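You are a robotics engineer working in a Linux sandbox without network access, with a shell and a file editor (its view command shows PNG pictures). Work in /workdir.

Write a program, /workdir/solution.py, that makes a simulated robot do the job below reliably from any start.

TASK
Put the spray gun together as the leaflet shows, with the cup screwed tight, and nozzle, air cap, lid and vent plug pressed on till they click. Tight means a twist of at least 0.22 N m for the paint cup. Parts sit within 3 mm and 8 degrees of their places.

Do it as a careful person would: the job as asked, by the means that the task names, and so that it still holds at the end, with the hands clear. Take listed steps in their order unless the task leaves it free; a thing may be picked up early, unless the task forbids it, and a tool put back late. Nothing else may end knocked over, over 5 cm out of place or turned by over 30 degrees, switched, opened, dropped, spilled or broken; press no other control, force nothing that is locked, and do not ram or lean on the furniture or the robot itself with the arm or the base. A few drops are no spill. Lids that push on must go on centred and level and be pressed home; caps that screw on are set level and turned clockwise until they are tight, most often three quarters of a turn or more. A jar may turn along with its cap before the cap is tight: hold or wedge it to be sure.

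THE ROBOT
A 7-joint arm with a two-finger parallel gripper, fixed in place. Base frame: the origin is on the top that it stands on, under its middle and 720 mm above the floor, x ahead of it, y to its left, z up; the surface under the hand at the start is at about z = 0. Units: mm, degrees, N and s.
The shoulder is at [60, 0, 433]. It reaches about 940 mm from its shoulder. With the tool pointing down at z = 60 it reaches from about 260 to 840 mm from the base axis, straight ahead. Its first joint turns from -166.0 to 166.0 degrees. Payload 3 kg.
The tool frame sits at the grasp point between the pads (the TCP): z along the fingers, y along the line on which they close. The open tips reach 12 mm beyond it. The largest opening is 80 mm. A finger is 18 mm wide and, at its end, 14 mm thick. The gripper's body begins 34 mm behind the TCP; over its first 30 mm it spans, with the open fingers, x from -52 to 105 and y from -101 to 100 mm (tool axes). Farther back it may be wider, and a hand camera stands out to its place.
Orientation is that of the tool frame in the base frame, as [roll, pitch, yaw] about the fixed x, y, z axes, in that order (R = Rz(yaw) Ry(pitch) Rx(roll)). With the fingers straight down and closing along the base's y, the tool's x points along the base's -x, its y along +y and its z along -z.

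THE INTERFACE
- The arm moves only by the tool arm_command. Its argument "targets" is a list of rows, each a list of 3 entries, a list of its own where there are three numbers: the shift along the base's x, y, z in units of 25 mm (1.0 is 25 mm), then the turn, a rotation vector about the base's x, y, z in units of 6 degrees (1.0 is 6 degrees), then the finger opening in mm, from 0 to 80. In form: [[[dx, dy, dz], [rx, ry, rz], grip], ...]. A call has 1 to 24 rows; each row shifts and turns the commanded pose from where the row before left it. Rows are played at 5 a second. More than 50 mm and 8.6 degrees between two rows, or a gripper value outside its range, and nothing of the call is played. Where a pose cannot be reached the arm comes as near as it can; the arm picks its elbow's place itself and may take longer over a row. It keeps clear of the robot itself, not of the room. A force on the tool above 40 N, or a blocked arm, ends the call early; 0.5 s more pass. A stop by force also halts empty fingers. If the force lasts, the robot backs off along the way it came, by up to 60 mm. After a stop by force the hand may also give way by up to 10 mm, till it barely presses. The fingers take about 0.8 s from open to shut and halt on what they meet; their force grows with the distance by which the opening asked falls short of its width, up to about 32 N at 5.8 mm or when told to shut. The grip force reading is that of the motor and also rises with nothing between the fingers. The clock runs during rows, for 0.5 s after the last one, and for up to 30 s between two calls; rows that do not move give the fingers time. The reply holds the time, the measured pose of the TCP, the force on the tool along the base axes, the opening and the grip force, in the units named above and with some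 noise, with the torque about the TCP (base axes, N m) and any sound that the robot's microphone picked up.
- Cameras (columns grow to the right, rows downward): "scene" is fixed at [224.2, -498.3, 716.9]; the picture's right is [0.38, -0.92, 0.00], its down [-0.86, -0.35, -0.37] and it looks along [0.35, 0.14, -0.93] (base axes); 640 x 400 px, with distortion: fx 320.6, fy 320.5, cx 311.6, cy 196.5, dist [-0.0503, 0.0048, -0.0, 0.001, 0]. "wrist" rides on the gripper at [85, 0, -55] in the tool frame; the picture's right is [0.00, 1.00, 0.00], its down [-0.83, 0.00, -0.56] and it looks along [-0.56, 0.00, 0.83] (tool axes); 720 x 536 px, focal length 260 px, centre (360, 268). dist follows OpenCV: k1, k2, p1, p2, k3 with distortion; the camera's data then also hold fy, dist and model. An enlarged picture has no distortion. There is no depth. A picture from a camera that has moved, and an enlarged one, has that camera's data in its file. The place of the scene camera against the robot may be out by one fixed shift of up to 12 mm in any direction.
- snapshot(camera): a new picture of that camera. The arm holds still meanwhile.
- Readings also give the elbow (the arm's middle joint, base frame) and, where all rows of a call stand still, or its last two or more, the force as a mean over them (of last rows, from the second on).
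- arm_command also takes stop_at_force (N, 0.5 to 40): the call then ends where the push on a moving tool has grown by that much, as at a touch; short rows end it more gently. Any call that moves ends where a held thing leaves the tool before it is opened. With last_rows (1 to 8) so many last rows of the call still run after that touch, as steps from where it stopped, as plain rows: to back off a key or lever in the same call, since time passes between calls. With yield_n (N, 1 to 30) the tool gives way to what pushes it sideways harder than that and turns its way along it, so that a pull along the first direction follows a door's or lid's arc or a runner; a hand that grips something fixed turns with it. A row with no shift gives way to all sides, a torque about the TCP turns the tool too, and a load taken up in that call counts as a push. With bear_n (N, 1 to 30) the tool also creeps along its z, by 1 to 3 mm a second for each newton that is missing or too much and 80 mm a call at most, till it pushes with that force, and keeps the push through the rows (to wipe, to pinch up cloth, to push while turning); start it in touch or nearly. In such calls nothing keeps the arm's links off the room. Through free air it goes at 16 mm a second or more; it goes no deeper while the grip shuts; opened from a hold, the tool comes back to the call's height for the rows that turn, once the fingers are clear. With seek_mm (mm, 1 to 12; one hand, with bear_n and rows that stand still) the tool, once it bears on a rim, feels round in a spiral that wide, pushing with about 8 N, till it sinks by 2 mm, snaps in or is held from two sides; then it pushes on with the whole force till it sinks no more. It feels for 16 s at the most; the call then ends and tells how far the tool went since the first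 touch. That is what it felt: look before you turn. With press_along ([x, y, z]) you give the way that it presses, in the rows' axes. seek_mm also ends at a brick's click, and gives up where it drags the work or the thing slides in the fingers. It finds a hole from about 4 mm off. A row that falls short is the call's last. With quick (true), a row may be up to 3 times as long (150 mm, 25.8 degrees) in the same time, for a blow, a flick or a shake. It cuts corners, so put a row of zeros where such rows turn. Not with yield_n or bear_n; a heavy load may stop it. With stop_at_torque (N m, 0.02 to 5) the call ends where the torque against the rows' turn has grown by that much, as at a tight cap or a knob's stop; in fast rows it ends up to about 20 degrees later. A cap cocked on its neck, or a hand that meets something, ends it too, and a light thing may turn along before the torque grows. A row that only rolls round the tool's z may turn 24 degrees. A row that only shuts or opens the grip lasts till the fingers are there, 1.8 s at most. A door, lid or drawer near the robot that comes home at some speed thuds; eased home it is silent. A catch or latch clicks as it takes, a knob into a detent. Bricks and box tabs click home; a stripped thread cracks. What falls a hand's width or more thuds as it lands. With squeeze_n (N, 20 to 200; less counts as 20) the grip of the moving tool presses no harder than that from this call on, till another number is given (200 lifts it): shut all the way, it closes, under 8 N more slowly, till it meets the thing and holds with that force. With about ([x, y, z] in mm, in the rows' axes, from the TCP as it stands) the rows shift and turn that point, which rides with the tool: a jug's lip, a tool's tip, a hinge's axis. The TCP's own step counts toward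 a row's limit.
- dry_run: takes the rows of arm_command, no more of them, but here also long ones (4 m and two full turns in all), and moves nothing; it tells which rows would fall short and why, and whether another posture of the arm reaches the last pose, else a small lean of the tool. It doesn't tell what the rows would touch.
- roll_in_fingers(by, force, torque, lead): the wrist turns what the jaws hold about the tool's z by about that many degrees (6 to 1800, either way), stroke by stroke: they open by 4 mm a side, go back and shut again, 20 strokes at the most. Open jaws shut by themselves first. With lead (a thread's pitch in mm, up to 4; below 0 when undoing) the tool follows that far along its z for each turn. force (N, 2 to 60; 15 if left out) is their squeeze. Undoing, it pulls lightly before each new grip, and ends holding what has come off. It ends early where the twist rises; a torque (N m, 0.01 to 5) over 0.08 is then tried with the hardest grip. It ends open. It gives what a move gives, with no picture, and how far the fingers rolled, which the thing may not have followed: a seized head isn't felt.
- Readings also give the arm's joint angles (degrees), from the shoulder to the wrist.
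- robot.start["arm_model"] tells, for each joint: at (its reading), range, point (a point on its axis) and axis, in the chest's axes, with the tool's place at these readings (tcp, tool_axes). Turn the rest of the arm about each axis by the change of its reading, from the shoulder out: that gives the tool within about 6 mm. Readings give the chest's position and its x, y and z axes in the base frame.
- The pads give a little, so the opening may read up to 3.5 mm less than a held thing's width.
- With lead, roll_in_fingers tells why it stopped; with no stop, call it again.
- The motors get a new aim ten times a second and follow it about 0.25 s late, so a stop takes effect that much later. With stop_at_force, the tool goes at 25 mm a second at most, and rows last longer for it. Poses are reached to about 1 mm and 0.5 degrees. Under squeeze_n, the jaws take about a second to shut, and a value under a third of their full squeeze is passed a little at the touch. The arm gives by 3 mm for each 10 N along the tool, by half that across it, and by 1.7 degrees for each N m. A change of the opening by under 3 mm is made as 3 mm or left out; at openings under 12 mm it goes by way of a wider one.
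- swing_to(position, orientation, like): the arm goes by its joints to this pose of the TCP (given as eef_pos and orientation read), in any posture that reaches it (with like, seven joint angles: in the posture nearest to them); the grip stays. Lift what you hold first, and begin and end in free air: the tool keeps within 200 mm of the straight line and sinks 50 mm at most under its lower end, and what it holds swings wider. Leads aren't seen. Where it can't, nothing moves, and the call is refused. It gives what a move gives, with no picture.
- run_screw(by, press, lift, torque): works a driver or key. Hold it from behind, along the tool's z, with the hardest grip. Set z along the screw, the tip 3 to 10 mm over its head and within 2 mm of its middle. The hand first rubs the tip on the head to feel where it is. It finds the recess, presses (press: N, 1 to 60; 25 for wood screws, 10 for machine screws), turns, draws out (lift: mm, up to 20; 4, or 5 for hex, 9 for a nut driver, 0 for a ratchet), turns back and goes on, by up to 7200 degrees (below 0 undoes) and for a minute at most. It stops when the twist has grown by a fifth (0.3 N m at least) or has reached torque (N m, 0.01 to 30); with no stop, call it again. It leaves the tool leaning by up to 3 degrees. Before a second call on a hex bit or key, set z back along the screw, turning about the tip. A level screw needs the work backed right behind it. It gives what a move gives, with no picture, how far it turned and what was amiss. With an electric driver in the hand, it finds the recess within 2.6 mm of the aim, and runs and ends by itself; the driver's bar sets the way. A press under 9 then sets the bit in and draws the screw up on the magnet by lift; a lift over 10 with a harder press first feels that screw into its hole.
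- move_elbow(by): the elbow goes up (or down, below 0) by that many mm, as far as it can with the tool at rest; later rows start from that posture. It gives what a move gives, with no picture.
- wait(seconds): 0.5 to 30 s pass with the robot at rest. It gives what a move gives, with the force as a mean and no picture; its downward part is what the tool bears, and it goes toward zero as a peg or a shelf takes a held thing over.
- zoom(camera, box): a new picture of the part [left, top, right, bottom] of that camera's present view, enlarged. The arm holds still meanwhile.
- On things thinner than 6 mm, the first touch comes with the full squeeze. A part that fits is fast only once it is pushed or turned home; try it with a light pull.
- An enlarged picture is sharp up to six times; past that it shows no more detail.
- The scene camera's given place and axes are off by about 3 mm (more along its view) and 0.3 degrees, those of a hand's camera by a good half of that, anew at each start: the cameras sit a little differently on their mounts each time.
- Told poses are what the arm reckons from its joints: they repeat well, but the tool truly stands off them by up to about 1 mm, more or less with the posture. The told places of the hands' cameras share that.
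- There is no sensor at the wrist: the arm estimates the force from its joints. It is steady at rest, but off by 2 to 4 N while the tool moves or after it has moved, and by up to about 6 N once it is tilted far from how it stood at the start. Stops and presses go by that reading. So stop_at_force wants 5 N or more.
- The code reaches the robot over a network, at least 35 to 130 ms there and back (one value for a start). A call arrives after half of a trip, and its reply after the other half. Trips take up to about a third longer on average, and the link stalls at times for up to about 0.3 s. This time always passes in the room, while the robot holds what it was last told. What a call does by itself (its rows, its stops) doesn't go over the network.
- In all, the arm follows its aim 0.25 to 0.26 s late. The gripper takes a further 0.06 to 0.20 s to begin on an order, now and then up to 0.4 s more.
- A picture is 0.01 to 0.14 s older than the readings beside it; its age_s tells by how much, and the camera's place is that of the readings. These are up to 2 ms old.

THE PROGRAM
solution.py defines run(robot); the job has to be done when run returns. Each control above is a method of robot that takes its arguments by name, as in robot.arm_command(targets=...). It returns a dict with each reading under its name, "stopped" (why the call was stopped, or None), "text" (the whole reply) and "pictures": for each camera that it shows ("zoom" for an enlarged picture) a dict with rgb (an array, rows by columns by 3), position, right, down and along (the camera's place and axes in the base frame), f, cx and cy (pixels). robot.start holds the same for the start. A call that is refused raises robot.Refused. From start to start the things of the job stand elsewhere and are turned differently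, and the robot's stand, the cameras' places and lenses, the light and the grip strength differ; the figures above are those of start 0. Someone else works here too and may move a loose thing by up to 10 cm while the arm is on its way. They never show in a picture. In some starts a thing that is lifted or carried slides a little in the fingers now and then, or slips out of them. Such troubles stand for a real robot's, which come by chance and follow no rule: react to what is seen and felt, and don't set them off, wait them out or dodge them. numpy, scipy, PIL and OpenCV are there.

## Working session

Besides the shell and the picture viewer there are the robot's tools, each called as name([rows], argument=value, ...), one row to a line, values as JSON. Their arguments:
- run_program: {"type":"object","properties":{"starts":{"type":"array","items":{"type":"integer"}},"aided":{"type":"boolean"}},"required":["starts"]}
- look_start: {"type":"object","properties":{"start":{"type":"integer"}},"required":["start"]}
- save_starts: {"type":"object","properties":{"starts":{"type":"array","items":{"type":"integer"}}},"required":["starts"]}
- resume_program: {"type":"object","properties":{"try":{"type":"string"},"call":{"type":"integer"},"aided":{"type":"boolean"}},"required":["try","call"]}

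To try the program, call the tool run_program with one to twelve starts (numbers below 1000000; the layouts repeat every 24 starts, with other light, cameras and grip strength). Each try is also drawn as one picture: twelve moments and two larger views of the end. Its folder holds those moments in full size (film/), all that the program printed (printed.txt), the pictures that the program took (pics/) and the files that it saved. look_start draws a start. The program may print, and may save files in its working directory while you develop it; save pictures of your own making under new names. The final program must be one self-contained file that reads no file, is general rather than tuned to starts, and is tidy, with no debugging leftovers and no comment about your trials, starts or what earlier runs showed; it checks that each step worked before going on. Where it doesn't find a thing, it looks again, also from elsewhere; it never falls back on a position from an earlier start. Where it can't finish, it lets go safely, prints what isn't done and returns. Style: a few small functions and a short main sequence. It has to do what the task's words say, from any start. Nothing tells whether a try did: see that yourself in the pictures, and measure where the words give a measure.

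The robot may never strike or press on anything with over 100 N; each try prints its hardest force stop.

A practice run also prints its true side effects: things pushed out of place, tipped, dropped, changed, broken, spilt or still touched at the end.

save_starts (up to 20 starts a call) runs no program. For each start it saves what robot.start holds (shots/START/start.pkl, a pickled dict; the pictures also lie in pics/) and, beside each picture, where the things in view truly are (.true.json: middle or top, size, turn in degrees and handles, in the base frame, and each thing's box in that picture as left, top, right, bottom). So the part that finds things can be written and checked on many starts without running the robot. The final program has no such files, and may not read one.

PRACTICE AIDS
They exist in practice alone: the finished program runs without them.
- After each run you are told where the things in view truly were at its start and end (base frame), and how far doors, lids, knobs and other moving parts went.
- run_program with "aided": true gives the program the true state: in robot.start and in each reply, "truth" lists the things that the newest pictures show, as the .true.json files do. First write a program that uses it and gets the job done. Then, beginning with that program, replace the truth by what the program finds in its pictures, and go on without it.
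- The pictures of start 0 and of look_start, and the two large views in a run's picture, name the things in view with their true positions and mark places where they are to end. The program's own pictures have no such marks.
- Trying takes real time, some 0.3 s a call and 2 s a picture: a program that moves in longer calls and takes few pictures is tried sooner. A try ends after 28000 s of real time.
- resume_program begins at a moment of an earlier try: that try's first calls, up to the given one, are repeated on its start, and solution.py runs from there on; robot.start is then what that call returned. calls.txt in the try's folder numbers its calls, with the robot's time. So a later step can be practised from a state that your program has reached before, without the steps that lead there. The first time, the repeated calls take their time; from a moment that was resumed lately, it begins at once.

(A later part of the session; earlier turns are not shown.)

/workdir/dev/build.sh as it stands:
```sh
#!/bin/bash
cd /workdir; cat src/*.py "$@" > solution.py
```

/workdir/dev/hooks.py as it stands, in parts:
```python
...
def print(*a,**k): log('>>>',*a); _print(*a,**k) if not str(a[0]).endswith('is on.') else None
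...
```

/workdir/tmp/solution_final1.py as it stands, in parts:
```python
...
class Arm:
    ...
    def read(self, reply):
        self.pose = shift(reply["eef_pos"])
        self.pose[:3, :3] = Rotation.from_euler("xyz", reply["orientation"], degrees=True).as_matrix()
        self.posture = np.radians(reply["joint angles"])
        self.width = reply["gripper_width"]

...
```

run_program(starts=[120,121,122,123,124,125,126,127,128,129,130,131])

```text
start 120: the program ran to its end; ended at 654 s after 622 calls; force stops 1, the hardest at 41 N; side effects: none; picture: runs/039_start120/film.png
truly, at the start (base frame, mm): paint strainer middle [429.0, -421.0, 19.0], turned -170.0 degrees; cup seal middle [756.0, -261.0, 21.0], turned -162.0 degrees; cup sieve middle [350.0, -178.0, 16.0], turned 41.0 degrees; fluid nozzle middle [237.0, -277.0, 28.0], turned -90.0 degrees; air cap middle [161.0, -278.0, 35.0], turned 0.0 degrees; paint cup middle [479.0, -192.0, 24.0], turned -36.0 degrees; cup lid middle [88.0, -389.0, 18.0], turned -118.0 degrees; vent plug middle [508.0, -394.0, 8.0], turned -63.0 degrees
truly, at the end (base frame, mm): cup seal middle [451.0, -298.0, 149.0], turned -162.0 degrees; air cap middle [395.0, -298.0, 125.0], turned -88.0 degrees; paint cup middle [450.0, -298.0, 192.0], turned -33.0 degrees; cup lid middle [450.0, -298.0, 243.0], turned -118.0 degrees; vent plug middle [450.0, -298.0, 263.0], turned -70.0 degrees
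The nozzle is on.
The air cap is on.
The strainer is on.
The seal is on.
The cup is on.
The sieve is on.
The lid is on.
The vent plug is on.

start 121: the program ran to its end; ended at 668 s after 639 calls; force stops 0; side effects: none; picture: runs/039_start121/film.png
truly, at the start (base frame, mm): paint strainer middle [824.0, 363.0, 19.0], turned -153.0 degrees; cup seal middle [644.0, 372.0, 21.0], turned -135.0 degrees; cup sieve middle [465.0, 238.0, 16.0], turned -56.0 degrees; fluid nozzle middle [293.0, -29.0, 28.0], turned -45.0 degrees; air cap middle [239.0, -83.0, 35.0], turned 45.0 degrees; paint cup middle [389.0, 292.0, 24.0], turned 17.0 degrees; cup lid middle [348.0, 100.0, 18.0], turned 110.0 degrees; vent plug middle [614.0, 190.0, 8.0], turned 159.0 degrees
truly, at the end (base frame, mm): air cap middle [419.0, 68.0, 125.0], turned 135.0 degrees; paint cup middle [458.0, 107.0, 192.0], turned 14.0 degrees; cup lid middle [458.0, 107.0, 243.0], turned -149.0 degrees; vent plug middle [458.0, 107.0, 263.0], turned -100.0 degrees
The nozzle is on.
The air cap is on.
The strainer is on.
The seal is on.
The cup is on.
The sieve is on.
The lid is on.
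The vent plug is on.

start 122: the program ran to its end; ended at 703 s after 619 calls; force stops 0; side effects: none; picture: runs/039_start122/film.png
truly, at the start (base frame, mm): paint strainer middle [623.0, 392.0, 19.0], turned 113.0 degrees; cup seal middle [681.0, 337.0, 29.0], turned -135.0 degrees; cup sieve middle [414.0, 68.0, 16.0], turned -171.0 degrees; fluid nozzle middle [364.0, -29.0, 28.0], turned -45.0 degrees; air cap middle [310.0, -83.0, 35.0], turned 45.0 degrees; paint cup middle [595.0, 267.0, 24.0], turned -24.0 degrees; cup lid middle [437.0, -163.0, 18.0], turned -120.0 degrees; vent plug middle [418.0, 178.0, 8.0], turned 150.0 degrees
truly, at the end (base frame, mm): air cap middle [490.0, 68.0, 125.0], turned 135.0 degrees; paint cup middle [529.0, 107.0, 192.0], turned -32.0 degrees; cup lid middle [529.0, 107.0, 243.0], turned -115.0 degrees; vent plug middle [529.0, 107.0, 263.0], turned -151.0 degrees
The nozzle is on.
The air cap is on.
The strainer is on.
The seal is on.
The cup is on.
The sieve is on.
The lid is on.
The vent plug is on.

start 123: the program ran to its end; ended at 671 s after 632 calls; force stops 1, the hardest at 40 N; side effects: none; picture: runs/039_start123/film.png
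truly, at the start (base frame, mm): paint strainer middle [405.0, 463.0, 19.0], turned -1.0 degrees; cup seal middle [228.0, 262.0, 21.0], turned -2.0 degrees; cup sieve middle [641.0, 137.0, 16.0], turned 41.0 degrees; fluid nozzle middle [663.0, 277.0, 28.0], turned 90.0 degrees; air cap middle [740.0, 278.0, 35.0], turned 180.0 degrees; paint cup middle [368.0, 138.0, 24.0], turned -164.0 degrees; cup lid middle [493.0, 409.0, 18.0], turned -134.0 degrees; vent plug middle [212.0, 414.0, 8.0], turned -109.0 degrees; spray gun leaflet middle [359.0, 620.0, 133.0], turned 0.0 degrees
truly, at the end (base frame, mm): air cap middle [506.0, 298.0, 125.0], turned 91.0 degrees; paint cup middle [450.0, 298.0, 192.0], turned -71.0 degrees; cup lid middle [450.0, 298.0, 243.0], turned -128.0 degrees; vent plug middle [450.0, 298.0, 263.0], turned -73.0 degrees
The nozzle is on.
The air cap is on.
The strainer is on.
The seal is on.
The cup is on.
The sieve is on.
The lid is on.
The vent plug is on.

start 124: the program ran to its end; ended at 618 s after 482 calls; force stops 0; side effects: none; picture: runs/039_start124/film.png
truly, at the start (base frame, mm): paint strainer middle [873.0, -251.0, 19.0], turned -112.0 degrees; cup seal middle [777.0, -171.0, 21.0], turned 176.0 degrees; cup sieve middle [325.0, -265.0, 16.0], turned 149.0 degrees; fluid nozzle middle [337.0, -177.0, 28.0], turned -90.0 degrees; air cap middle [261.0, -178.0, 35.0], turned 0.0 degrees; paint cup middle [865.0, 58.0, 24.0], turned -95.0 degrees; cup lid middle [573.0, -68.0, 18.0], turned -37.0 degrees; vent plug middle [580.0, -264.0, 8.0], turned 64.0 degrees
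truly, at the end (base frame, mm): paint strainer middle [550.0, -198.0, 168.0], turned -108.0 degrees; cup seal middle [551.0, -198.0, 149.0], turned -179.0 degrees; cup sieve middle [325.0, -265.0, 16.0], turned 149.0 degrees; air cap middle [495.0, -198.0, 125.0], turned 90.0 degrees; paint cup middle [965.0, 61.0, 25.0], turned 170.0 degrees; cup lid middle [573.0, -68.0, 18.0], turned -37.0 degrees; vent plug middle [580.0, -264.0, 8.0], turned 64.0 degrees
The nozzle is on.
The air cap is on.
Trouble with the strainer: the arm cannot get down to it.
Trouble with the strainer: it is not in the fingers.
The strainer is on.
The seal is on.
Trouble with the cup: it is not in the fingers.
Trouble with the cup: there is no way to take it or to push it.
Trouble with the cup: there is no way to take it or to push it.
Trouble with the cup: there is no way to take it or to push it.
Trouble with the cup: there is no way to take it or to push it.
Trouble with the cup: there is no way to take it or to push it.
Trouble with the cup: there is no way to take it or to push it.
Trouble with the cup: there is no way to take it or to push it.
Trouble with the cup: there is no way to take it or to push it.
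Stopped, as the cup would not go on. Not done: cup, sieve, lid, vent plug.

start 125: the program ran to its end; ended at 1038 s after 738 calls; force stops 0; side effects: none; picture: runs/039_start125/film.png
truly, at the start (base frame, mm): paint strainer middle [362.0, 204.0, 19.0], turned 109.0 degrees; cup seal middle [299.0, 45.0, 29.0], turned -45.0 degrees; cup sieve middle [438.0, -160.0, 16.0], turned -112.0 degrees; fluid nozzle middle [665.0, -273.0, 28.0], turned 45.0 degrees; air cap middle [720.0, -326.0, 35.0], turned 135.0 degrees; paint cup middle [460.0, 147.0, 24.0], turned -150.0 degrees; cup lid middle [644.0, -110.0, 18.0], turned 179.0 degrees; vent plug middle [500.0, 53.0, 8.0], turned -30.0 degrees
truly, at the end (base frame, mm): cup sieve middle [528.0, -108.0, 231.0], turned -112.0 degrees; air cap middle [568.0, -147.0, 125.0], turned 49.0 degrees; paint cup middle [529.0, -107.0, 192.0], turned -133.0 degrees; cup lid middle [529.0, -107.0, 243.0], turned -143.0 degrees; vent plug middle [412.0, 106.0, 10.0], turned 141.0 degrees; spray gun leaflet middle [772.0, 76.0, 133.0], turned -49.0 degrees
The nozzle is on.
The air cap is on.
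The strainer is on.
The seal is on.
The cup is on.
The sieve is on.
Trouble with the lid: it is not in the fingers.
The lid is on.
Trouble with the vent plug: it is not in the fingers.
Trouble with the vent plug: it does not hold still.
Trouble with the vent plug: it does not hold still.
Trouble with the vent plug: it does not hold still.
Trouble with the vent plug: it does not hold still.
Trouble with the vent plug: it does not hold still.
Trouble with the vent plug: it does not hold still.
Trouble with the vent plug: it does not hold still.
Trouble with the vent plug: it does not hold still.
Stopped, as the vent plug would not go on. Not done: vent plug.

start 126: the program ran to its end; ended at 401 s after 190 calls; force stops 0; side effects: none; picture: runs/039_start126/film.png
truly, at the start (base frame, mm): paint strainer middle [575.0, 100.0, 19.0], turned -13.0 degrees; cup seal middle [345.0, 114.0, 21.0], turned 50.0 degrees; cup sieve middle [517.0, 486.0, 16.0], turned 105.0 degrees; fluid nozzle middle [626.0, 453.0, 28.0], turned 135.0 degrees; air cap middle [680.0, 507.0, 35.0], turned -135.0 degrees; paint cup middle [383.0, 434.0, 24.0], turned -14.0 degrees; cup lid middle [621.0, 611.0, 18.0], turned -145.0 degrees; vent plug middle [342.0, 189.0, 8.0], turned 61.0 degrees
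truly, at the end (base frame, mm): paint strainer middle [575.0, 100.0, 19.0], turned -13.0 degrees; cup seal middle [345.0, 114.0, 21.0], turned 50.0 degrees; cup sieve middle [459.0, 464.0, 16.0], turned 107.0 degrees; fluid nozzle middle [497.0, 353.0, 125.0], turned 146.0 degrees; air cap middle [468.0, 328.0, 21.0], turned -51.0 degrees; paint cup middle [383.0, 434.0, 24.0], turned -14.0 degrees; cup lid middle [621.0, 611.0, 18.0], turned -145.0 degrees; vent plug middle [342.0, 189.0, 8.0], turned 61.0 degrees
The nozzle is on.
Trouble with the air cap: it is not in the fingers.
Trouble with the air cap: there is no way to take it or to push it.
Trouble with the air cap: there is no way to take it or to push it.
Trouble with the air cap: there is no way to take it or to push it.
Trouble with the air cap: there is no way to take it or to push it.
Trouble with the air cap: there is no way to take it or to push it.
Trouble with the air cap: there is no way to take it or to push it.
Trouble with the air cap: there is no way to take it or to push it.
Trouble with the air cap: there is no way to take it or to push it.
Stopped, as the air cap would not go on. Not done: air cap, strainer, seal, cup, sieve, lid, vent plug.

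start 127: the program ran to its end; ended at 770 s after 739 calls; force stops 0; side effects: none; picture: runs/039_start127/film.png
truly, at the start (base frame, mm): paint strainer middle [406.0, 561.0, 19.0], turned 10.0 degrees; cup seal middle [243.0, 798.0, 25.0], turned -95.0 degrees; cup sieve middle [163.0, 563.0, 16.0], turned -102.0 degrees; fluid nozzle middle [278.0, 337.0, 28.0], turned 0.0 degrees; air cap middle [278.0, 260.0, 35.0], turned 90.0 degrees; paint cup middle [205.0, 452.0, 24.0], turned -161.0 degrees; cup lid middle [363.0, 151.0, 18.0], turned 158.0 degrees; vent plug middle [343.0, 708.0, 8.0], turned 172.0 degrees; spray gun leaflet middle [585.0, 497.0, 133.0], turned -98.0 degrees
truly, at the end (base frame, mm): cup seal middle [299.0, 550.0, 149.0], turned -91.0 degrees; air cap middle [298.0, 494.0, 125.0], turned 180.0 degrees; paint cup middle [298.0, 550.0, 192.0], turned -156.0 degrees; cup lid middle [298.0, 550.0, 243.0], turned 158.0 degrees; vent plug middle [298.0, 550.0, 263.0], turned -8.0 degrees
The nozzle is on.
The air cap is on.
Trouble with the strainer: it is not in the fingers.
Trouble with the strainer: it is not in the fingers.
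The strainer is on.
The seal is on.
Trouble with the cup: it is not in the fingers.
The cup is on.
The sieve is on.
The lid is on.
The vent plug is on.

start 128: the program ran to its end; ended at 1088 s after 791 calls; force stops 0; side effects: gun air cap on the floor; picture: runs/039_start128/film.png
truly, at the start (base frame, mm): paint strainer middle [-1.0, 602.0, 19.0], turned -168.0 degrees; cup seal middle [-45.0, 299.0, 29.0], turned 45.0 degrees; cup sieve middle [221.0, 481.0, 16.0], turned 163.0 degrees; fluid nozzle middle [272.0, 665.0, 28.0], turned 135.0 degrees; air cap middle [326.0, 720.0, 35.0], turned -135.0 degrees; paint cup middle [-96.0, 489.0, 24.0], turned 79.0 degrees; cup lid middle [316.0, 530.0, 18.0], turned -73.0 degrees; vent plug middle [-166.0, 370.0, 8.0], turned -150.0 degrees
truly, at the end (base frame, mm): paint strainer middle [-1.0, 602.0, 19.0], turned -168.0 degrees; cup seal middle [-45.0, 299.0, 29.0], turned 45.0 degrees; cup sieve middle [221.0, 481.0, 16.0], turned 163.0 degrees; fluid nozzle middle [144.0, 565.0, 125.0], turned 124.0 degrees; paint cup middle [-96.0, 489.0, 24.0], turned 79.0 degrees; cup lid middle [316.0, 530.0, 18.0], turned -73.0 degrees; vent plug middle [-166.0, 370.0, 8.0], turned -150.0 degrees; spray gun leaflet middle [-105.0, 737.0, 133.0], turned 42.0 degrees
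The nozzle is on.
Trouble with the air cap: it is not in the fingers.
Trouble with the air cap: it was not found.
Trouble with the air cap: it was not found.
Trouble with the air cap: it was not found.
Trouble with the air cap: it was not found.
Trouble with the air cap: it was not found.
Trouble with the air cap: it was not found.
Trouble with the air cap: it was not found.
Trouble with the air cap: it was not found.
Stopped, as the air cap would not go on. Not done: air cap, strainer, seal, cup, sieve, lid, vent plug.

start 129: the program ran to its end; ended at 683 s after 667 calls; force stops 0; side effects: none; picture: runs/039_start129/film.png
truly, at the start (base frame, mm): paint strainer middle [373.0, 461.0, 19.0], turned -107.0 degrees; cup seal middle [243.0, 775.0, 21.0], turned -80.0 degrees; cup sieve middle [297.0, 420.0, 16.0], turned -98.0 degrees; fluid nozzle middle [278.0, 337.0, 28.0], turned 0.0 degrees; air cap middle [278.0, 260.0, 35.0], turned 90.0 degrees; paint cup middle [410.0, 591.0, 24.0], turned 75.0 degrees; cup lid middle [134.0, 542.0, 18.0], turned 105.0 degrees; vent plug middle [283.0, 713.0, 8.0], turned -146.0 degrees
truly, at the end (base frame, mm): air cap middle [298.0, 494.0, 125.0], turned 180.0 degrees; paint cup middle [298.0, 550.0, 192.0], turned 11.0 degrees; cup lid middle [298.0, 550.0, 243.0], turned 100.0 degrees; vent plug middle [298.0, 550.0, 263.0], turned -145.0 degrees
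The nozzle is on.
The air cap is on.
The strainer is on.
The seal is on.
The cup is on.
The sieve is on.
The lid is on.
The vent plug is on.

start 130: the program ran to its end; ended at 705 s after 683 calls; force stops 0; side effects: none; picture: runs/039_start130/film.png
truly, at the start (base frame, mm): paint strainer middle [444.0, -173.0, 19.0], turned -111.0 degrees; cup seal middle [759.0, -253.0, 21.0], turned -158.0 degrees; cup sieve middle [127.0, -485.0, 16.0], turned 135.0 degrees; fluid nozzle middle [237.0, -277.0, 28.0], turned -90.0 degrees; air cap middle [161.0, -278.0, 35.0], turned 0.0 degrees; paint cup middle [592.0, -180.0, 24.0], turned 111.0 degrees; cup lid middle [85.0, -349.0, 18.0], turned -15.0 degrees; vent plug middle [529.0, -372.0, 8.0], turned 29.0 degrees; spray gun leaflet middle [491.0, -528.0, 133.0], turned 175.0 degrees
truly, at the end (base frame, mm): air cap middle [395.0, -298.0, 125.0], turned 90.0 degrees; paint cup middle [450.0, -298.0, 192.0], turned -151.0 degrees; cup lid middle [450.0, -298.0, 243.0], turned 8.0 degrees; vent plug middle [450.0, -298.0, 263.0], turned 103.0 degrees; spray gun leaflet middle [491.0, -528.0, 133.0], turned 175.0 degrees
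The nozzle is on.
The air cap is on.
The strainer is on.
The seal is on.
The cup is on.
The sieve is on.
The lid is on.
The vent plug is on.

start 131: the program ran to its end; ended at 1300 s after 1070 calls; force stops 0; side effects: gun air cap on the floor; picture: runs/039_start131/film.png
truly, at the start (base frame, mm): paint strainer middle [213.0, 352.0, 19.0], turned 55.0 degrees; cup seal middle [92.0, 230.0, 21.0], turned 20.0 degrees; cup sieve middle [806.0, 177.0, 16.0], turned -65.0 degrees; fluid nozzle middle [613.0, 227.0, 28.0], turned 90.0 degrees; air cap middle [690.0, 228.0, 35.0], turned 180.0 degrees; paint cup middle [370.0, 374.0, 24.0], turned 171.0 degrees; cup lid middle [630.0, 328.0, 18.0], turned 62.0 degrees; vent plug middle [277.0, 248.0, 13.0], turned 162.0 degrees
truly, at the end (base frame, mm): paint strainer middle [213.0, 352.0, 19.0], turned 55.0 degrees; cup seal middle [92.0, 230.0, 21.0], turned 20.0 degrees; cup sieve middle [806.0, 177.0, 16.0], turned -65.0 degrees; fluid nozzle middle [451.0, 248.0, 125.0], turned 85.0 degrees; air cap middle [-255.0, -961.0, -702.0], turned -63.0 degrees; paint cup middle [370.0, 374.0, 24.0], turned 171.0 degrees; cup lid middle [630.0, 328.0, 18.0], turned 62.0 degrees; vent plug middle [277.0, 248.0, 13.0], turned 162.0 degrees
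The nozzle is on.
Trouble with the air cap: it is not in the fingers.
Trouble with the air cap: it could not be taken the right way.
Trouble with the air cap: it could not be taken the right way.
Trouble with the air cap: it could not be taken the right way.
Trouble with the air cap: it is not in the fingers.
Trouble with the air cap: it is not in the fingers.
Trouble with the air cap: it was not found.
Trouble with the air cap: it was not found.
Trouble with the air cap: it was not found.
Stopped, as the air cap would not go on. Not done: air cap, strainer, seal, cup, sieve, lid, vent plug.
```

```bash
cd /workdir; ls runs/039_start128; ls runs/039_start128/film | head -20; head -5 runs/039_start128/calls.txt | cut -c1-250; for s in 124 125 126 127 128 131; do echo == $s; grep -n -i "left the tool\|thud" runs/039_start$s/calls.txt | cut -c1-260 | head -8; done
```

```text
calls.txt
film
film.png
pics
printed.txt
solution.py
00_0s.png
01_44s.png
02_82s.png
03_121s.png
04_179s.png
05_265s.png
06_369s.png
07_514s.png
08_704s.png
09_826s.png
10_965s.png
11_1088s.png
1 0.8 s arm_command
2 0.8 s zoom
3 2.8 s swing_to
4 3.6 s arm_command
5 3.7 s zoom
== 124
== 125
== 126
== 127
== 128
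== 131
```

View /workdir/runs/039_start126/film.png

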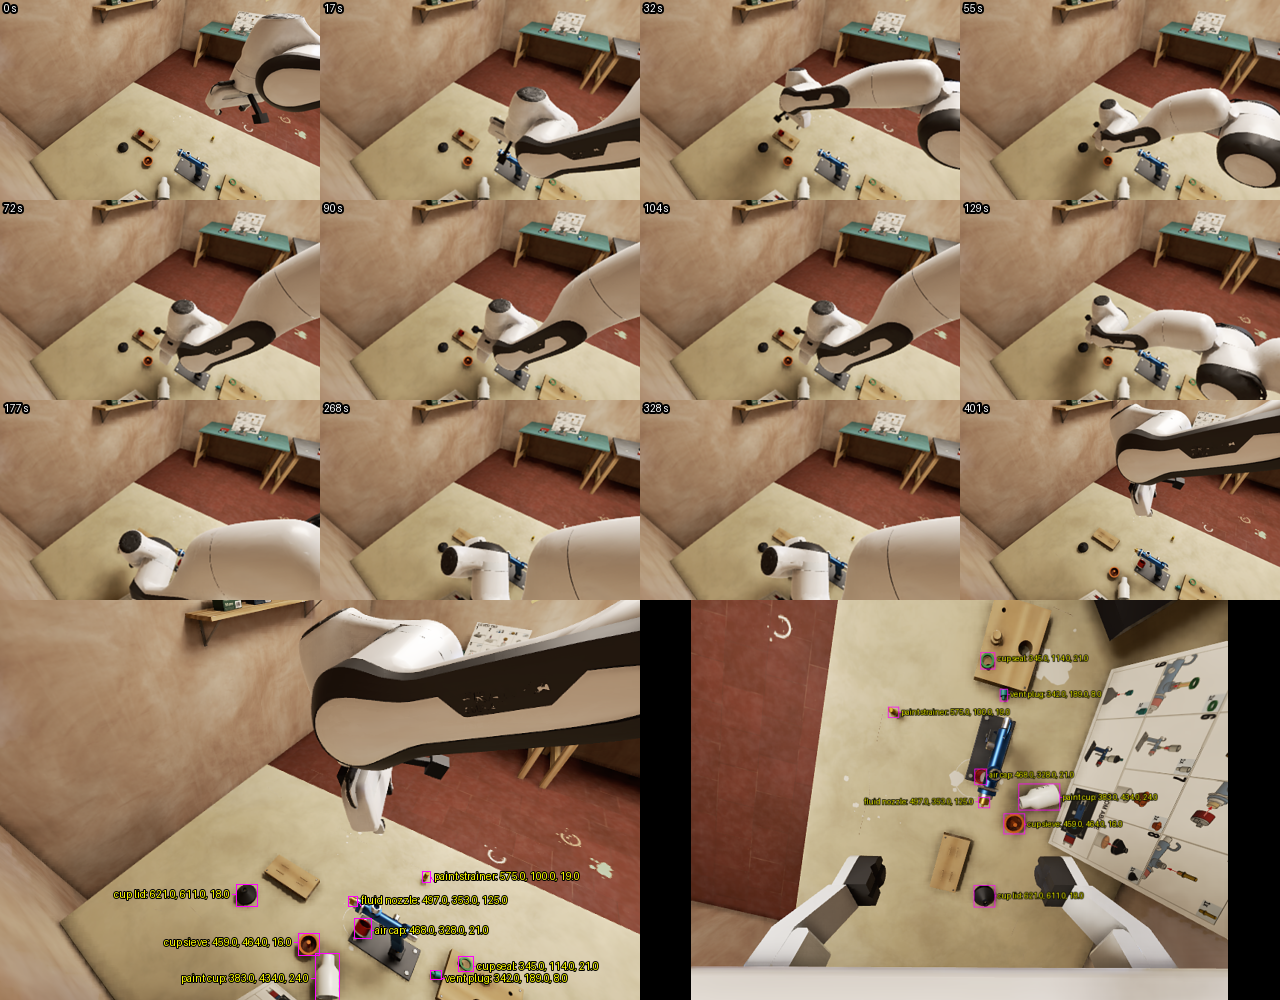

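```bash
cd /workdir; dev/build.sh dev/hooks.py
```

```text
(no output)
```

run_program(starts=[124,125,126,128,131], aided=true)

```text
start 124: the program ran to its end; ended at 731 s after 629 calls; force stops 0; side effects: none; picture: runs/040_start124/film.png
truly, at the start (base frame, mm): paint strainer middle [873.0, -251.0, 19.0], turned -112.0 degrees; cup seal middle [777.0, -171.0, 21.0], turned 176.0 degrees; cup sieve middle [325.0, -265.0, 16.0], turned 149.0 degrees; fluid nozzle middle [337.0, -177.0, 28.0], turned -90.0 degrees; air cap middle [261.0, -178.0, 35.0], turned 0.0 degrees; paint cup middle [865.0, 58.0, 24.0], turned -95.0 degrees; cup lid middle [573.0, -68.0, 18.0], turned -37.0 degrees; vent plug middle [580.0, -264.0, 8.0], turned 64.0 degrees
truly, at the end (base frame, mm): air cap middle [495.0, -198.0, 125.0], turned -90.0 degrees; paint cup middle [550.0, -198.0, 192.0], turned -108.0 degrees; cup lid middle [550.0, -198.0, 243.0], turned -38.0 degrees; vent plug middle [550.0, -198.0, 263.0], turned -136.0 degrees

start 125: the program ran to its end; ended at 707 s after 571 calls; force stops 0; side effects: none; picture: runs/040_start125/film.png
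truly, at the start (base frame, mm): paint strainer middle [362.0, 204.0, 19.0], turned 109.0 degrees; cup seal middle [299.0, 45.0, 29.0], turned -45.0 degrees; cup sieve middle [438.0, -160.0, 16.0], turned -112.0 degrees; fluid nozzle middle [665.0, -273.0, 28.0], turned 45.0 degrees; air cap middle [720.0, -326.0, 35.0], turned 135.0 degrees; paint cup middle [460.0, 147.0, 24.0], turned -150.0 degrees; cup lid middle [644.0, -110.0, 18.0], turned 179.0 degrees; vent plug middle [500.0, 53.0, 8.0], turned -30.0 degrees
truly, at the end (base frame, mm): paint strainer middle [362.0, 204.0, 19.0], turned 109.0 degrees; cup seal middle [299.0, 45.0, 29.0], turned -45.0 degrees; cup sieve middle [438.0, -160.0, 16.0], turned -112.0 degrees; fluid nozzle middle [565.0, -144.0, 125.0], turned 26.0 degrees; air cap middle [457.0, -253.0, 18.0], turned 56.0 degrees; paint cup middle [460.0, 147.0, 24.0], turned -150.0 degrees; cup lid middle [644.0, -110.0, 18.0], turned 179.0 degrees; vent plug middle [500.0, 53.0, 8.0], turned -30.0 degrees; spray gun leaflet middle [772.0, 76.0, 133.0], turned -49.0 degrees
Trouble with the air cap: it is not in the fingers.
Trouble with the air cap: it is not in the fingers.
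Trouble with the air cap: it was not found.
Trouble with the air cap: it was not found.
Trouble with the air cap: it was not found.
Trouble with the air cap: it was not found.
Trouble with the air cap: it was not found.
Trouble with the air cap: it was not found.
Trouble with the air cap: it was not found.
Stopped, as the air cap would not go on. Not done: air cap, strainer, seal, cup, sieve, lid, vent plug.

start 126: the program ran to its end; ended at 716 s after 656 calls; force stops 0; side effects: none; picture: runs/040_start126/film.png
truly, at the start (base frame, mm): paint strainer middle [575.0, 100.0, 19.0], turned -13.0 degrees; cup seal middle [345.0, 114.0, 21.0], turned 50.0 degrees; cup sieve middle [517.0, 486.0, 16.0], turned 105.0 degrees; fluid nozzle middle [626.0, 453.0, 28.0], turned 135.0 degrees; air cap middle [680.0, 507.0, 35.0], turned -135.0 degrees; paint cup middle [383.0, 434.0, 24.0], turned -14.0 degrees; cup lid middle [621.0, 611.0, 18.0], turned -145.0 degrees; vent plug middle [342.0, 189.0, 8.0], turned 61.0 degrees
truly, at the end (base frame, mm): cup seal middle [462.0, 317.0, 149.0], turned 50.0 degrees; air cap middle [500.0, 356.0, 125.0], turned 135.0 degrees; paint cup middle [461.0, 317.0, 192.0], turned -25.0 degrees; cup lid middle [461.0, 317.0, 243.0], turned 150.0 degrees; vent plug middle [461.0, 317.0, 263.0], turned -33.0 degrees
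Trouble with the sieve: it is not in the fingers.

start 128: the program ran to its end; ended at 733 s after 689 calls; force stops 1, the hardest at 44 N; side effects: none; picture: runs/040_start128/film.png
truly, at the start (base frame, mm): paint strainer middle [-1.0, 602.0, 19.0], turned -168.0 degrees; cup seal middle [-45.0, 299.0, 29.0], turned 45.0 degrees; cup sieve middle [221.0, 481.0, 16.0], turned 163.0 degrees; fluid nozzle middle [272.0, 665.0, 28.0], turned 135.0 degrees; air cap middle [326.0, 720.0, 35.0], turned -135.0 degrees; paint cup middle [-96.0, 489.0, 24.0], turned 79.0 degrees; cup lid middle [316.0, 530.0, 18.0], turned -73.0 degrees; vent plug middle [-166.0, 370.0, 8.0], turned -150.0 degrees
truly, at the end (base frame, mm): cup seal middle [108.0, 530.0, 149.0], turned 48.0 degrees; air cap middle [146.0, 568.0, 125.0], turned 136.0 degrees; paint cup middle [107.0, 529.0, 192.0], turned 141.0 degrees; cup lid middle [107.0, 529.0, 243.0], turned -73.0 degrees; vent plug middle [107.0, 529.0, 263.0], turned -41.0 degrees; spray gun leaflet middle [-105.0, 737.0, 133.0], turned 42.0 degrees
Trouble with the cup: it is not in the fingers.
Trouble with the cup: it is not in the fingers.

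start 131: the program ran to its end; ended at 765 s after 680 calls; force stops 0; side effects: none; picture: runs/040_start131/film.png
truly, at the start (base frame, mm): paint strainer middle [213.0, 352.0, 19.0], turned 55.0 degrees; cup seal middle [92.0, 230.0, 21.0], turned 20.0 degrees; cup sieve middle [806.0, 177.0, 16.0], turned -65.0 degrees; fluid nozzle middle [613.0, 227.0, 28.0], turned 90.0 degrees; air cap middle [690.0, 228.0, 35.0], turned 180.0 degrees; paint cup middle [370.0, 374.0, 24.0], turned 171.0 degrees; cup lid middle [630.0, 328.0, 18.0], turned 62.0 degrees; vent plug middle [277.0, 248.0, 13.0], turned 162.0 degrees
truly, at the end (base frame, mm): cup seal middle [401.0, 249.0, 149.0], turned 34.0 degrees; air cap middle [456.0, 248.0, 125.0], turned 91.0 degrees; paint cup middle [400.0, 248.0, 192.0], turned -73.0 degrees; cup lid middle [400.0, 248.0, 243.0], turned 62.0 degrees; vent plug middle [400.0, 248.0, 263.0], turned 153.0 degrees
```

```bash
cd /workdir; cat > dev/slips.py <<'E'
import sys,glob,re
for pat in sys.argv[1:]:
  for d in sorted(glob.glob('/workdir/runs/'+pat+'*')):
    try: L=open(d+'/log.txt').read().splitlines()
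    except: continue
    for i,l in enumerate(L):
        m=re.search(r'>>> Trouble with the (.*): it is not in the fingers',l)
        if not m: continue
        prev=[x for x in L[max(0,i-6):i] if 'look_' in x or 'close_on' in x or 'put_on' in x or 'carry' in x or 'lay_down' in x]
        ph=prev[-1].split()[2] if prev else '?'
        nx=next((x for x in L[i:] if 'choose_taking' in x or 'push_clear' in x),'')
        at=re.search(r'at \[(.*?)\]',nx)
        rf=next((x for x in L[i-2:i][::-1] if 'REFUSED' in x),'')
        print(d.split('/')[-1][:12].ljust(12),m.group(1)[:8].ljust(8),ph[:12].ljust(12),'z',re.findall(r'\[([^\]]*)\]',rf)[1].split()[2] if rf else '?','->',' '.join(at.group(1).split()) if at else nx[12:40].strip(),' '.join(nx.split()[3:7]) if at else '')
E
python3 dev/slips.py 02[6-9] 03 040; ls -d runs/02[6-9]* runs/03[0-5]* runs/038* runs/040* | wc -l
```

```text
027_start6   vent plu put_on       z 210.9 -> 110. -135. 10. vent plug direct c4.2
028_start12  seal     close_on     z 44.4 -> -221. -22. 20. seal direct c4.8 lean
028_start15  sieve    put_on       z 178.4 -> 81. -145. 16. sieve direct c1.0 lean
029_start17  air cap  put_on       z 89.7 -> 204. 2. 35. air cap direct c0.8
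029_start18  sieve    close_on     z 47.6 -> 380. 103. 16. sieve direct c1.8 lean
030_start15  cup      close_on     z 43.1 -> 32. 137. 28. cup direct c6.0 lean
030_start19  seal     carry        z 207.6 -> -129. 122. 25. cup direct c3.0 lean
031_start81  vent plu lay_down     z 83.8 -> -177. -357. 8. vent plug direct c4.5
032_start106 cup      close_on     z 81.8 -> -143. -111. 24. cup direct c3.7 lean
032_start84  lid      put_on       z 228.7 -> 53. -109. 18. lid direct c6.8 lean
032_start84  lid      put_on       z 158.3 -> -14. -230. 18. lid direct c1.9 lean
032_start84  lid      close_on     z 43.2 -> -11. -230. 18. lid direct c1.7 lean
032_start85  strainer put_on       z 147.4 -> -266. -149. 8. strainer direct c4.8 lean
032_start85  cup      put_on       z 151.8 -> -187. -296. 24. cup direct c2.8 lean
032_start85  lid      close_on     z 71. -> 234. -189. 18. lid direct c3.0 lean
032_start86  air cap  close_on     z 95.2 -> 341. -27. 19. air cap direct c1.1
032_start91  lid      close_on     z 27.4 -> 38. -88. 18. lid direct c2.4 lean
035_start100 cup      close_on     z 32.4 -> -289. -189. 25. cup direct c3.1 lean
035_start111 cup      close_on     z 78.1 -> -29. -242. 25. cup direct c1.7 lean
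035_start94  vent plu put_on       z 283.7 -> -93. -206. 8. vent plug direct c3.8
035_start95  vent plu lay_down     z 66.3 -> -151. -112. 8. vent plug direct c5.5
035_start97  air cap  close_on     z 96.3 -> 288. -19. 35. air cap direct c2.6
035_start97  air cap  put_on       z 129.5 -> 140. -46. 17. air cap direct c1.7
035_start97  sieve    put_on       z 269. -> -107. -142. 16. sieve MOVE c11.5 lean
035_start97  sieve    lay_down     z 76.4 -> -158. -263. 16. sieve MOVE c9.5 lean
035_start97  sieve    put_on       z 157. -> -128. -174. 16. sieve direct c0.9 lean
038_start111 air cap  carry        z 127.3 -> -9. 75. 17. air cap MOVE c9.0
040_start125 air cap  put_on       z 86.3 -> 183. 179. 17. air cap MOVE c5.6
040_start125 air cap  lay_down     z 62.7 ->  
040_start126 sieve    close_on     z 35. -> 123. 38. 16. sieve direct c1.9 lean
040_start128 cup      put_on       z 205.8 -> -137. 114. 25. cup direct c2.7 lean
040_start128 cup      put_on       z 152.5 -> -128. 92. 41. cup direct c2.4 lean
65
```

```bash
cd /workdir; awk '/The nozzle is on/{f=1} f' runs/040_start125/log.txt | grep -v "   swing " | sed 's/stopped in row.*after the stop)[^[]*/S/; s/arm_command//; s/  */ /g' | cut -c1-190 | head -60
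```

```text
 109 103 >>> The nozzle is on.
 109 103 survey
 109 103 take air cap
 109 103 choose_taking air cap direct c0.2 lean -90 tilt 1 open 12 held [-12.5 0. 3.2] at [290. -18. 35.] 0.8s
 112 107 part_sightings air cap [('0.41/0.42', [281.0, -20.0, 35.0], 1)] 0.4s
 112 107 best_sighting v015_closeaircap 0.4s
 112 107 with_horns ('by 3', 'level 3.0') 0.2s
 112 107 look_before_taking [-1.28 -1.37 -0. 1.74 -2.5 -0.33] 0.84 0.84 err [ 0.17 -1.99 0.15] v016_preaircap 1.8s
 112 107 close_on air cap
 136 124 with_horns ('by 1', 'level 1.0') 0.2s
 136 124 look_in_hand True [-0.22 0.41 0.49 1. 0.72 -0.06] 0.87 0.87 w 33.2 err [ 0.7 -1.56 0.33] v017_handaircap 0.8s
 136 124 put_on air cap
 138 124 REFUSED [ -21.3 44.9 0.5 107.9 -2.1 28. -153.9] [ 635. -218.8 86.3] {}
 139 124 >>> Trouble with the air cap: it is not in the fingers.
 139 124 get_clear
 143 131 look_at_seat [-0.03 -0.4 -0.75] 0.70 0.2s
 143 131 with_horns None 0.2s
 143 131 look_on_gun None 0.38 col 0.00 tilt -1.0 [ 126.45 179.71 -107. ] v018_onaircap 0.8s
 143 131 survey
 146 135 part_sightings air cap [('0.74/0.72', [183.0, 179.0, 17.0], 90)] 0.4s
 146 135 identify v019_survey [] 0.4s
 146 135 take air cap
 146 135 choose_taking air cap MOVE c5.6 lean -75 tilt 15 open 22 held [-17.87 -0. 7.99] at [183. 179. 17.] 1.7s
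 149 141 part_sightings air cap [('0.83/0.91', [182.0, 179.0, 17.0], 90)] 0.2s
 149 141 best_sighting v020_closeaircap 0.3s
 149 141 with_horns ('by 49', 'level 49.0') 0.2s
 149 141 look_before_taking [ -0.99 0.52 -0.01 31.38 -37.63 0.2 ] 0.91 0.93 err [-0.1 -0.77 -0.76] v021_preaircap 1.5s
 149 141 choose_taking air cap MOVE c7.8 lean -75 tilt 15 open 21 held [-17.09 0. 10.89] at [182. 179. 17.] 1.1s
 152 145 part_sightings air cap [('0.75/0.82', [182.0, 179.0, 17.0], 91)] 0.2s
 152 145 best_sighting v022_closeaircap 0.2s
 152 145 with_horns ('by 30', 'level 79.0') 0.2s
 152 145 look_before_taking [ -0.29 0.02 -0. 19.43 -22.86 0.24] 0.87 0.87 err [-0.34 -0.71 -0.82] v023_preaircap 1.4s
 152 145 choose_taking air cap MOVE c7.0 lean -83 tilt 8 open 25 held [-19.44 0. 8.78] at [182. 179. 17.] 0.8s
 155 149 part_sightings air cap [('0.81/0.93', [182.0, 180.0, 17.0], 90)] 0.4s
 155 149 best_sighting v024_closeaircap 0.4s
 155 149 with_horns ('by 3', 'level 76.0') 0.2s
 155 149 look_before_taking [ 0.42 0.49 0.02 -1.8 2.41 -0.19] 0.92 0.93 err [ 0.04 -0.26 -0.85] v025_preaircap 1.6s
 155 149 close_on air cap
 175 163 look_in_hand False [0. 0. 0. 0. 0. 0.] 0.30 0.40 w 34.8 err [-3.2 -5.42 -0.02] v026_handaircap 0.8s
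 175 163 lay_down
 177 163 REFUSED [-48.8 42.2 11. 122.1 0. 17.3 -99.8] [ 502.6 -316.2 62.7] {}
 178 163 >>> Trouble with the air cap: it is not in the fingers.
 178 163 get_clear
 178 163 survey
 181 172 part_sightings air cap [] 0.2s
 181 172 identify v027_survey ['air cap'] 0.2s
 184 178 part_sightings air cap [] 0.3s
 184 178 identify v028_survey ['air cap'] 0.3s
 187 181 part_sightings air cap [] 0.3s
 187 181 identify v029_survey ['air cap'] 0.3s
 190 185 part_sightings air cap [] 0.1s
 190 185 identify v030_survey ['air cap'] 0.1s
 194 192 part_sightings air cap [] 0.1s
 194 192 identify v031_survey ['air cap'] 0.1s
 198 198 part_sightings air cap [] 0.1s
 198 198 identify v032_survey ['air cap'] 0.1s
 201 201 part_sightings air cap [] 0.1s
 201 201 identify v033_survey ['air cap'] 0.1s
 204 204 part_sightings air cap [] 0.2s
 204 204 identify v034_survey ['air cap'] 0.2s
```

```bash
cd /workdir; cat dev/sh.py; ls runs/039_start128/pics | head -60 | tr '\n' ' '; echo; sed -n '128,150p' runs/039_start128/calls.txt | tr '\n' ';'; echo; cat runs/039_start128/pics/$(ls runs/039_start128/pics | grep json | sed -n 20p) | tr -d ' \n' | cut -c1-600; python3 dev/sh.py 040_start125 'v026*.jpg,v027*.jpg,v028*.jpg,v029*.jpg' 2 560
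```

```text
import sys,glob,cv2,numpy as np
d,pat,cols,w=sys.argv[1],sys.argv[2],int(sys.argv[3]),int(sys.argv[4])
fs=sorted(sum((glob.glob(f'/workdir/runs/{d}*/{p}') for p in pat.split(',')),[])); h=int(w*536/720); L=[]
for f in fs:
    if not f.endswith(('jpg','png')): continue
    c=cv2.resize(cv2.imread(f),(w,h),interpolation=cv2.INTER_AREA); t=f.split('/')[3].split('start')[1]+' '+f.split('/')[-1][:-4]
    cv2.putText(c,t,(3,13),0,0.45,(0,0,0),3); cv2.putText(c,t,(3,13),0,0.45,(0,255,255),1); L.append(c)
print(len(L))
while len(L)%cols: L.append(L[0]*0)
cv2.imwrite('/workdir/tmp/a.png',np.vstack([np.hstack(L[i:i+cols]) for i in range(0,len(L),cols)]))
000_scene.json 000_scene.png 000_wrist.json 000_wrist.png 002_zoom.json 002_zoom.png 005_zoom.json 005_zoom.png 009_wrist.json 009_wrist.png 015_zoom.json 015_zoom.png 019_zoom.json 019_zoom.png 024_zoom.json 024_zoom.png 027_zoom.json 027_zoom.png 032_zoom.json 032_zoom.png 036_zoom.json 036_zoom.png 039_zoom.json 039_zoom.png 043_zoom.json 043_zoom.png 047_zoom.json 047_zoom.png 074_zoom.json 074_zoom.png 082_zoom.json 082_zoom.png 084_zoom.json 084_zoom.png 100_zoom.json 100_zoom.png 107_zoom.json 107_zoom.png 135_zoom.json 135_zoom.png 139_zoom.json 139_zoom.png 165_zoom.json 165_zoom.png 182_zoom.json 182_zoom.png 189_zoom.json 189_zoom.png 215_zoom.json 215_zoom.png 230_zoom.json 230_zoom.png 236_zoom.json 236_zoom.png 261_zoom.json 261_zoom.png 277_zoom.json 277_zoom.png 284_zoom.json 284_zoom.png 
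128 128.1 s dry_run;129 128.8 s arm_command;130 128.9 s dry_run;131 129.7 s arm_command;132 129.8 s dry_run;133 130.6 s arm_command;134 130.7 s dry_run;135 131.4 s arm_command;136 131.5 s dry_run;137 132.7 s arm_command;138 133.9 s arm_command;139 134.7 s arm_command;140 134.8 s dry_run;141 135.9 s arm_command;142 136.0 s dry_run;143 137.2 s arm_command;144 138.0 s arm_command;145 138.1 s zoom;146 139.4 s dry_run;147 139.5 s dry_run;148 144.7 s arm_command;149 144.8 s dry_run;150 146.6 s arm_command;
{"position":[229.6,650.1,212.5],"right":[0.7086,-0.7057,-0.0006],"down":[-0.582,-0.5849,0.565],"along":[-0.399,-0.4001,-0.8251],"f":772.3,"cx":368.9,"cy":-53.3,"age_s":0.119}
4
```

View /workdir/tmp/a.png

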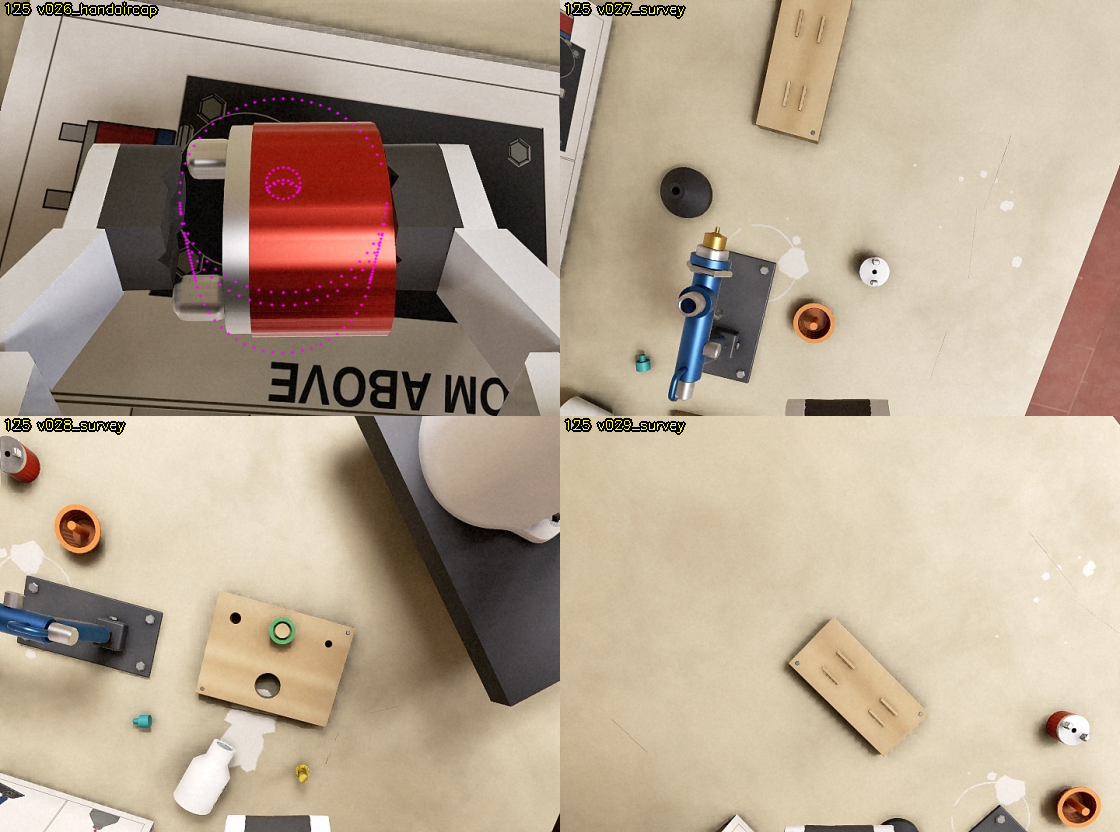

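```bash
cd /workdir; ls runs/039_start125/pics | grep png | tail -14 | tr '\n' ' '; echo; ls runs/039_start131/pics | grep png | sed -n '18,75p' | tr '\n' ' '; python3 - <<'E'
import glob,cv2,numpy as np
fs=sorted(glob.glob('/workdir/runs/039_start125/pics/*_zoom.png'))[-4:]+[f for f in sorted(glob.glob('/workdir/runs/039_start131/pics/*_zoom.png'),key=lambda f:int(f.split('/')[-1].split('_')[0])) if int(f.split('/')[-1].split('_')[0])>135][:36]
L=[]
for f in fs:
    c=cv2.resize(cv2.imread(f),(180,134),interpolation=cv2.INTER_AREA); t=f.split('/')[-1][:-9]
    cv2.putText(c,t,(3,13),0,0.45,(0,0,0),3); cv2.putText(c,t,(3,13),0,0.45,(0,255,255),1); L.append(c)
cv2.imwrite('/workdir/tmp/a.png',np.vstack([np.hstack(L[i:i+8]) for i in range(0,40,8)]))
E
```

```text
723_zoom.png 727_zoom.png 733_zoom.png 738_zoom.png 743_zoom.png 747_zoom.png 753_zoom.png 758_zoom.png 763_zoom.png 768_zoom.png 774_zoom.png 779_zoom.png 784_zoom.png 789_zoom.png 
1002_zoom.png 1005_zoom.png 1008_zoom.png 1011_zoom.png 1015_zoom.png 1020_zoom.png 1025_zoom.png 1030_zoom.png 1036_zoom.png 1039_zoom.png 1042_zoom.png 1047_zoom.png 1050_zoom.png 1053_zoom.png 1057_zoom.png 105_zoom.png 1060_zoom.png 1063_zoom.png 1066_zoom.png 1069_zoom.png 1074_zoom.png 1078_zoom.png 1081_zoom.png 1085_zoom.png 1091_zoom.png 1097_zoom.png 1103_zoom.png 1106_zoom.png 1109_zoom.png 1112_zoom.png 1117_zoom.png 1122_zoom.png 1126_zoom.png 1129_zoom.png 136_zoom.png 140_zoom.png 169_zoom.png 172_zoom.png 177_zoom.png 181_zoom.png 206_zoom.png 223_zoom.png 228_zoom.png 232_zoom.png 235_zoom.png 261_zoom.png 277_zoom.png 282_zoom.png 307_zoom.png 323_zoom.png 329_zoom.png 354_zoom.png 369_zoom.png 373_zoom.png 398_zoom.png 414_zoom.png 418_zoom.png 422_zoom.png 
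```

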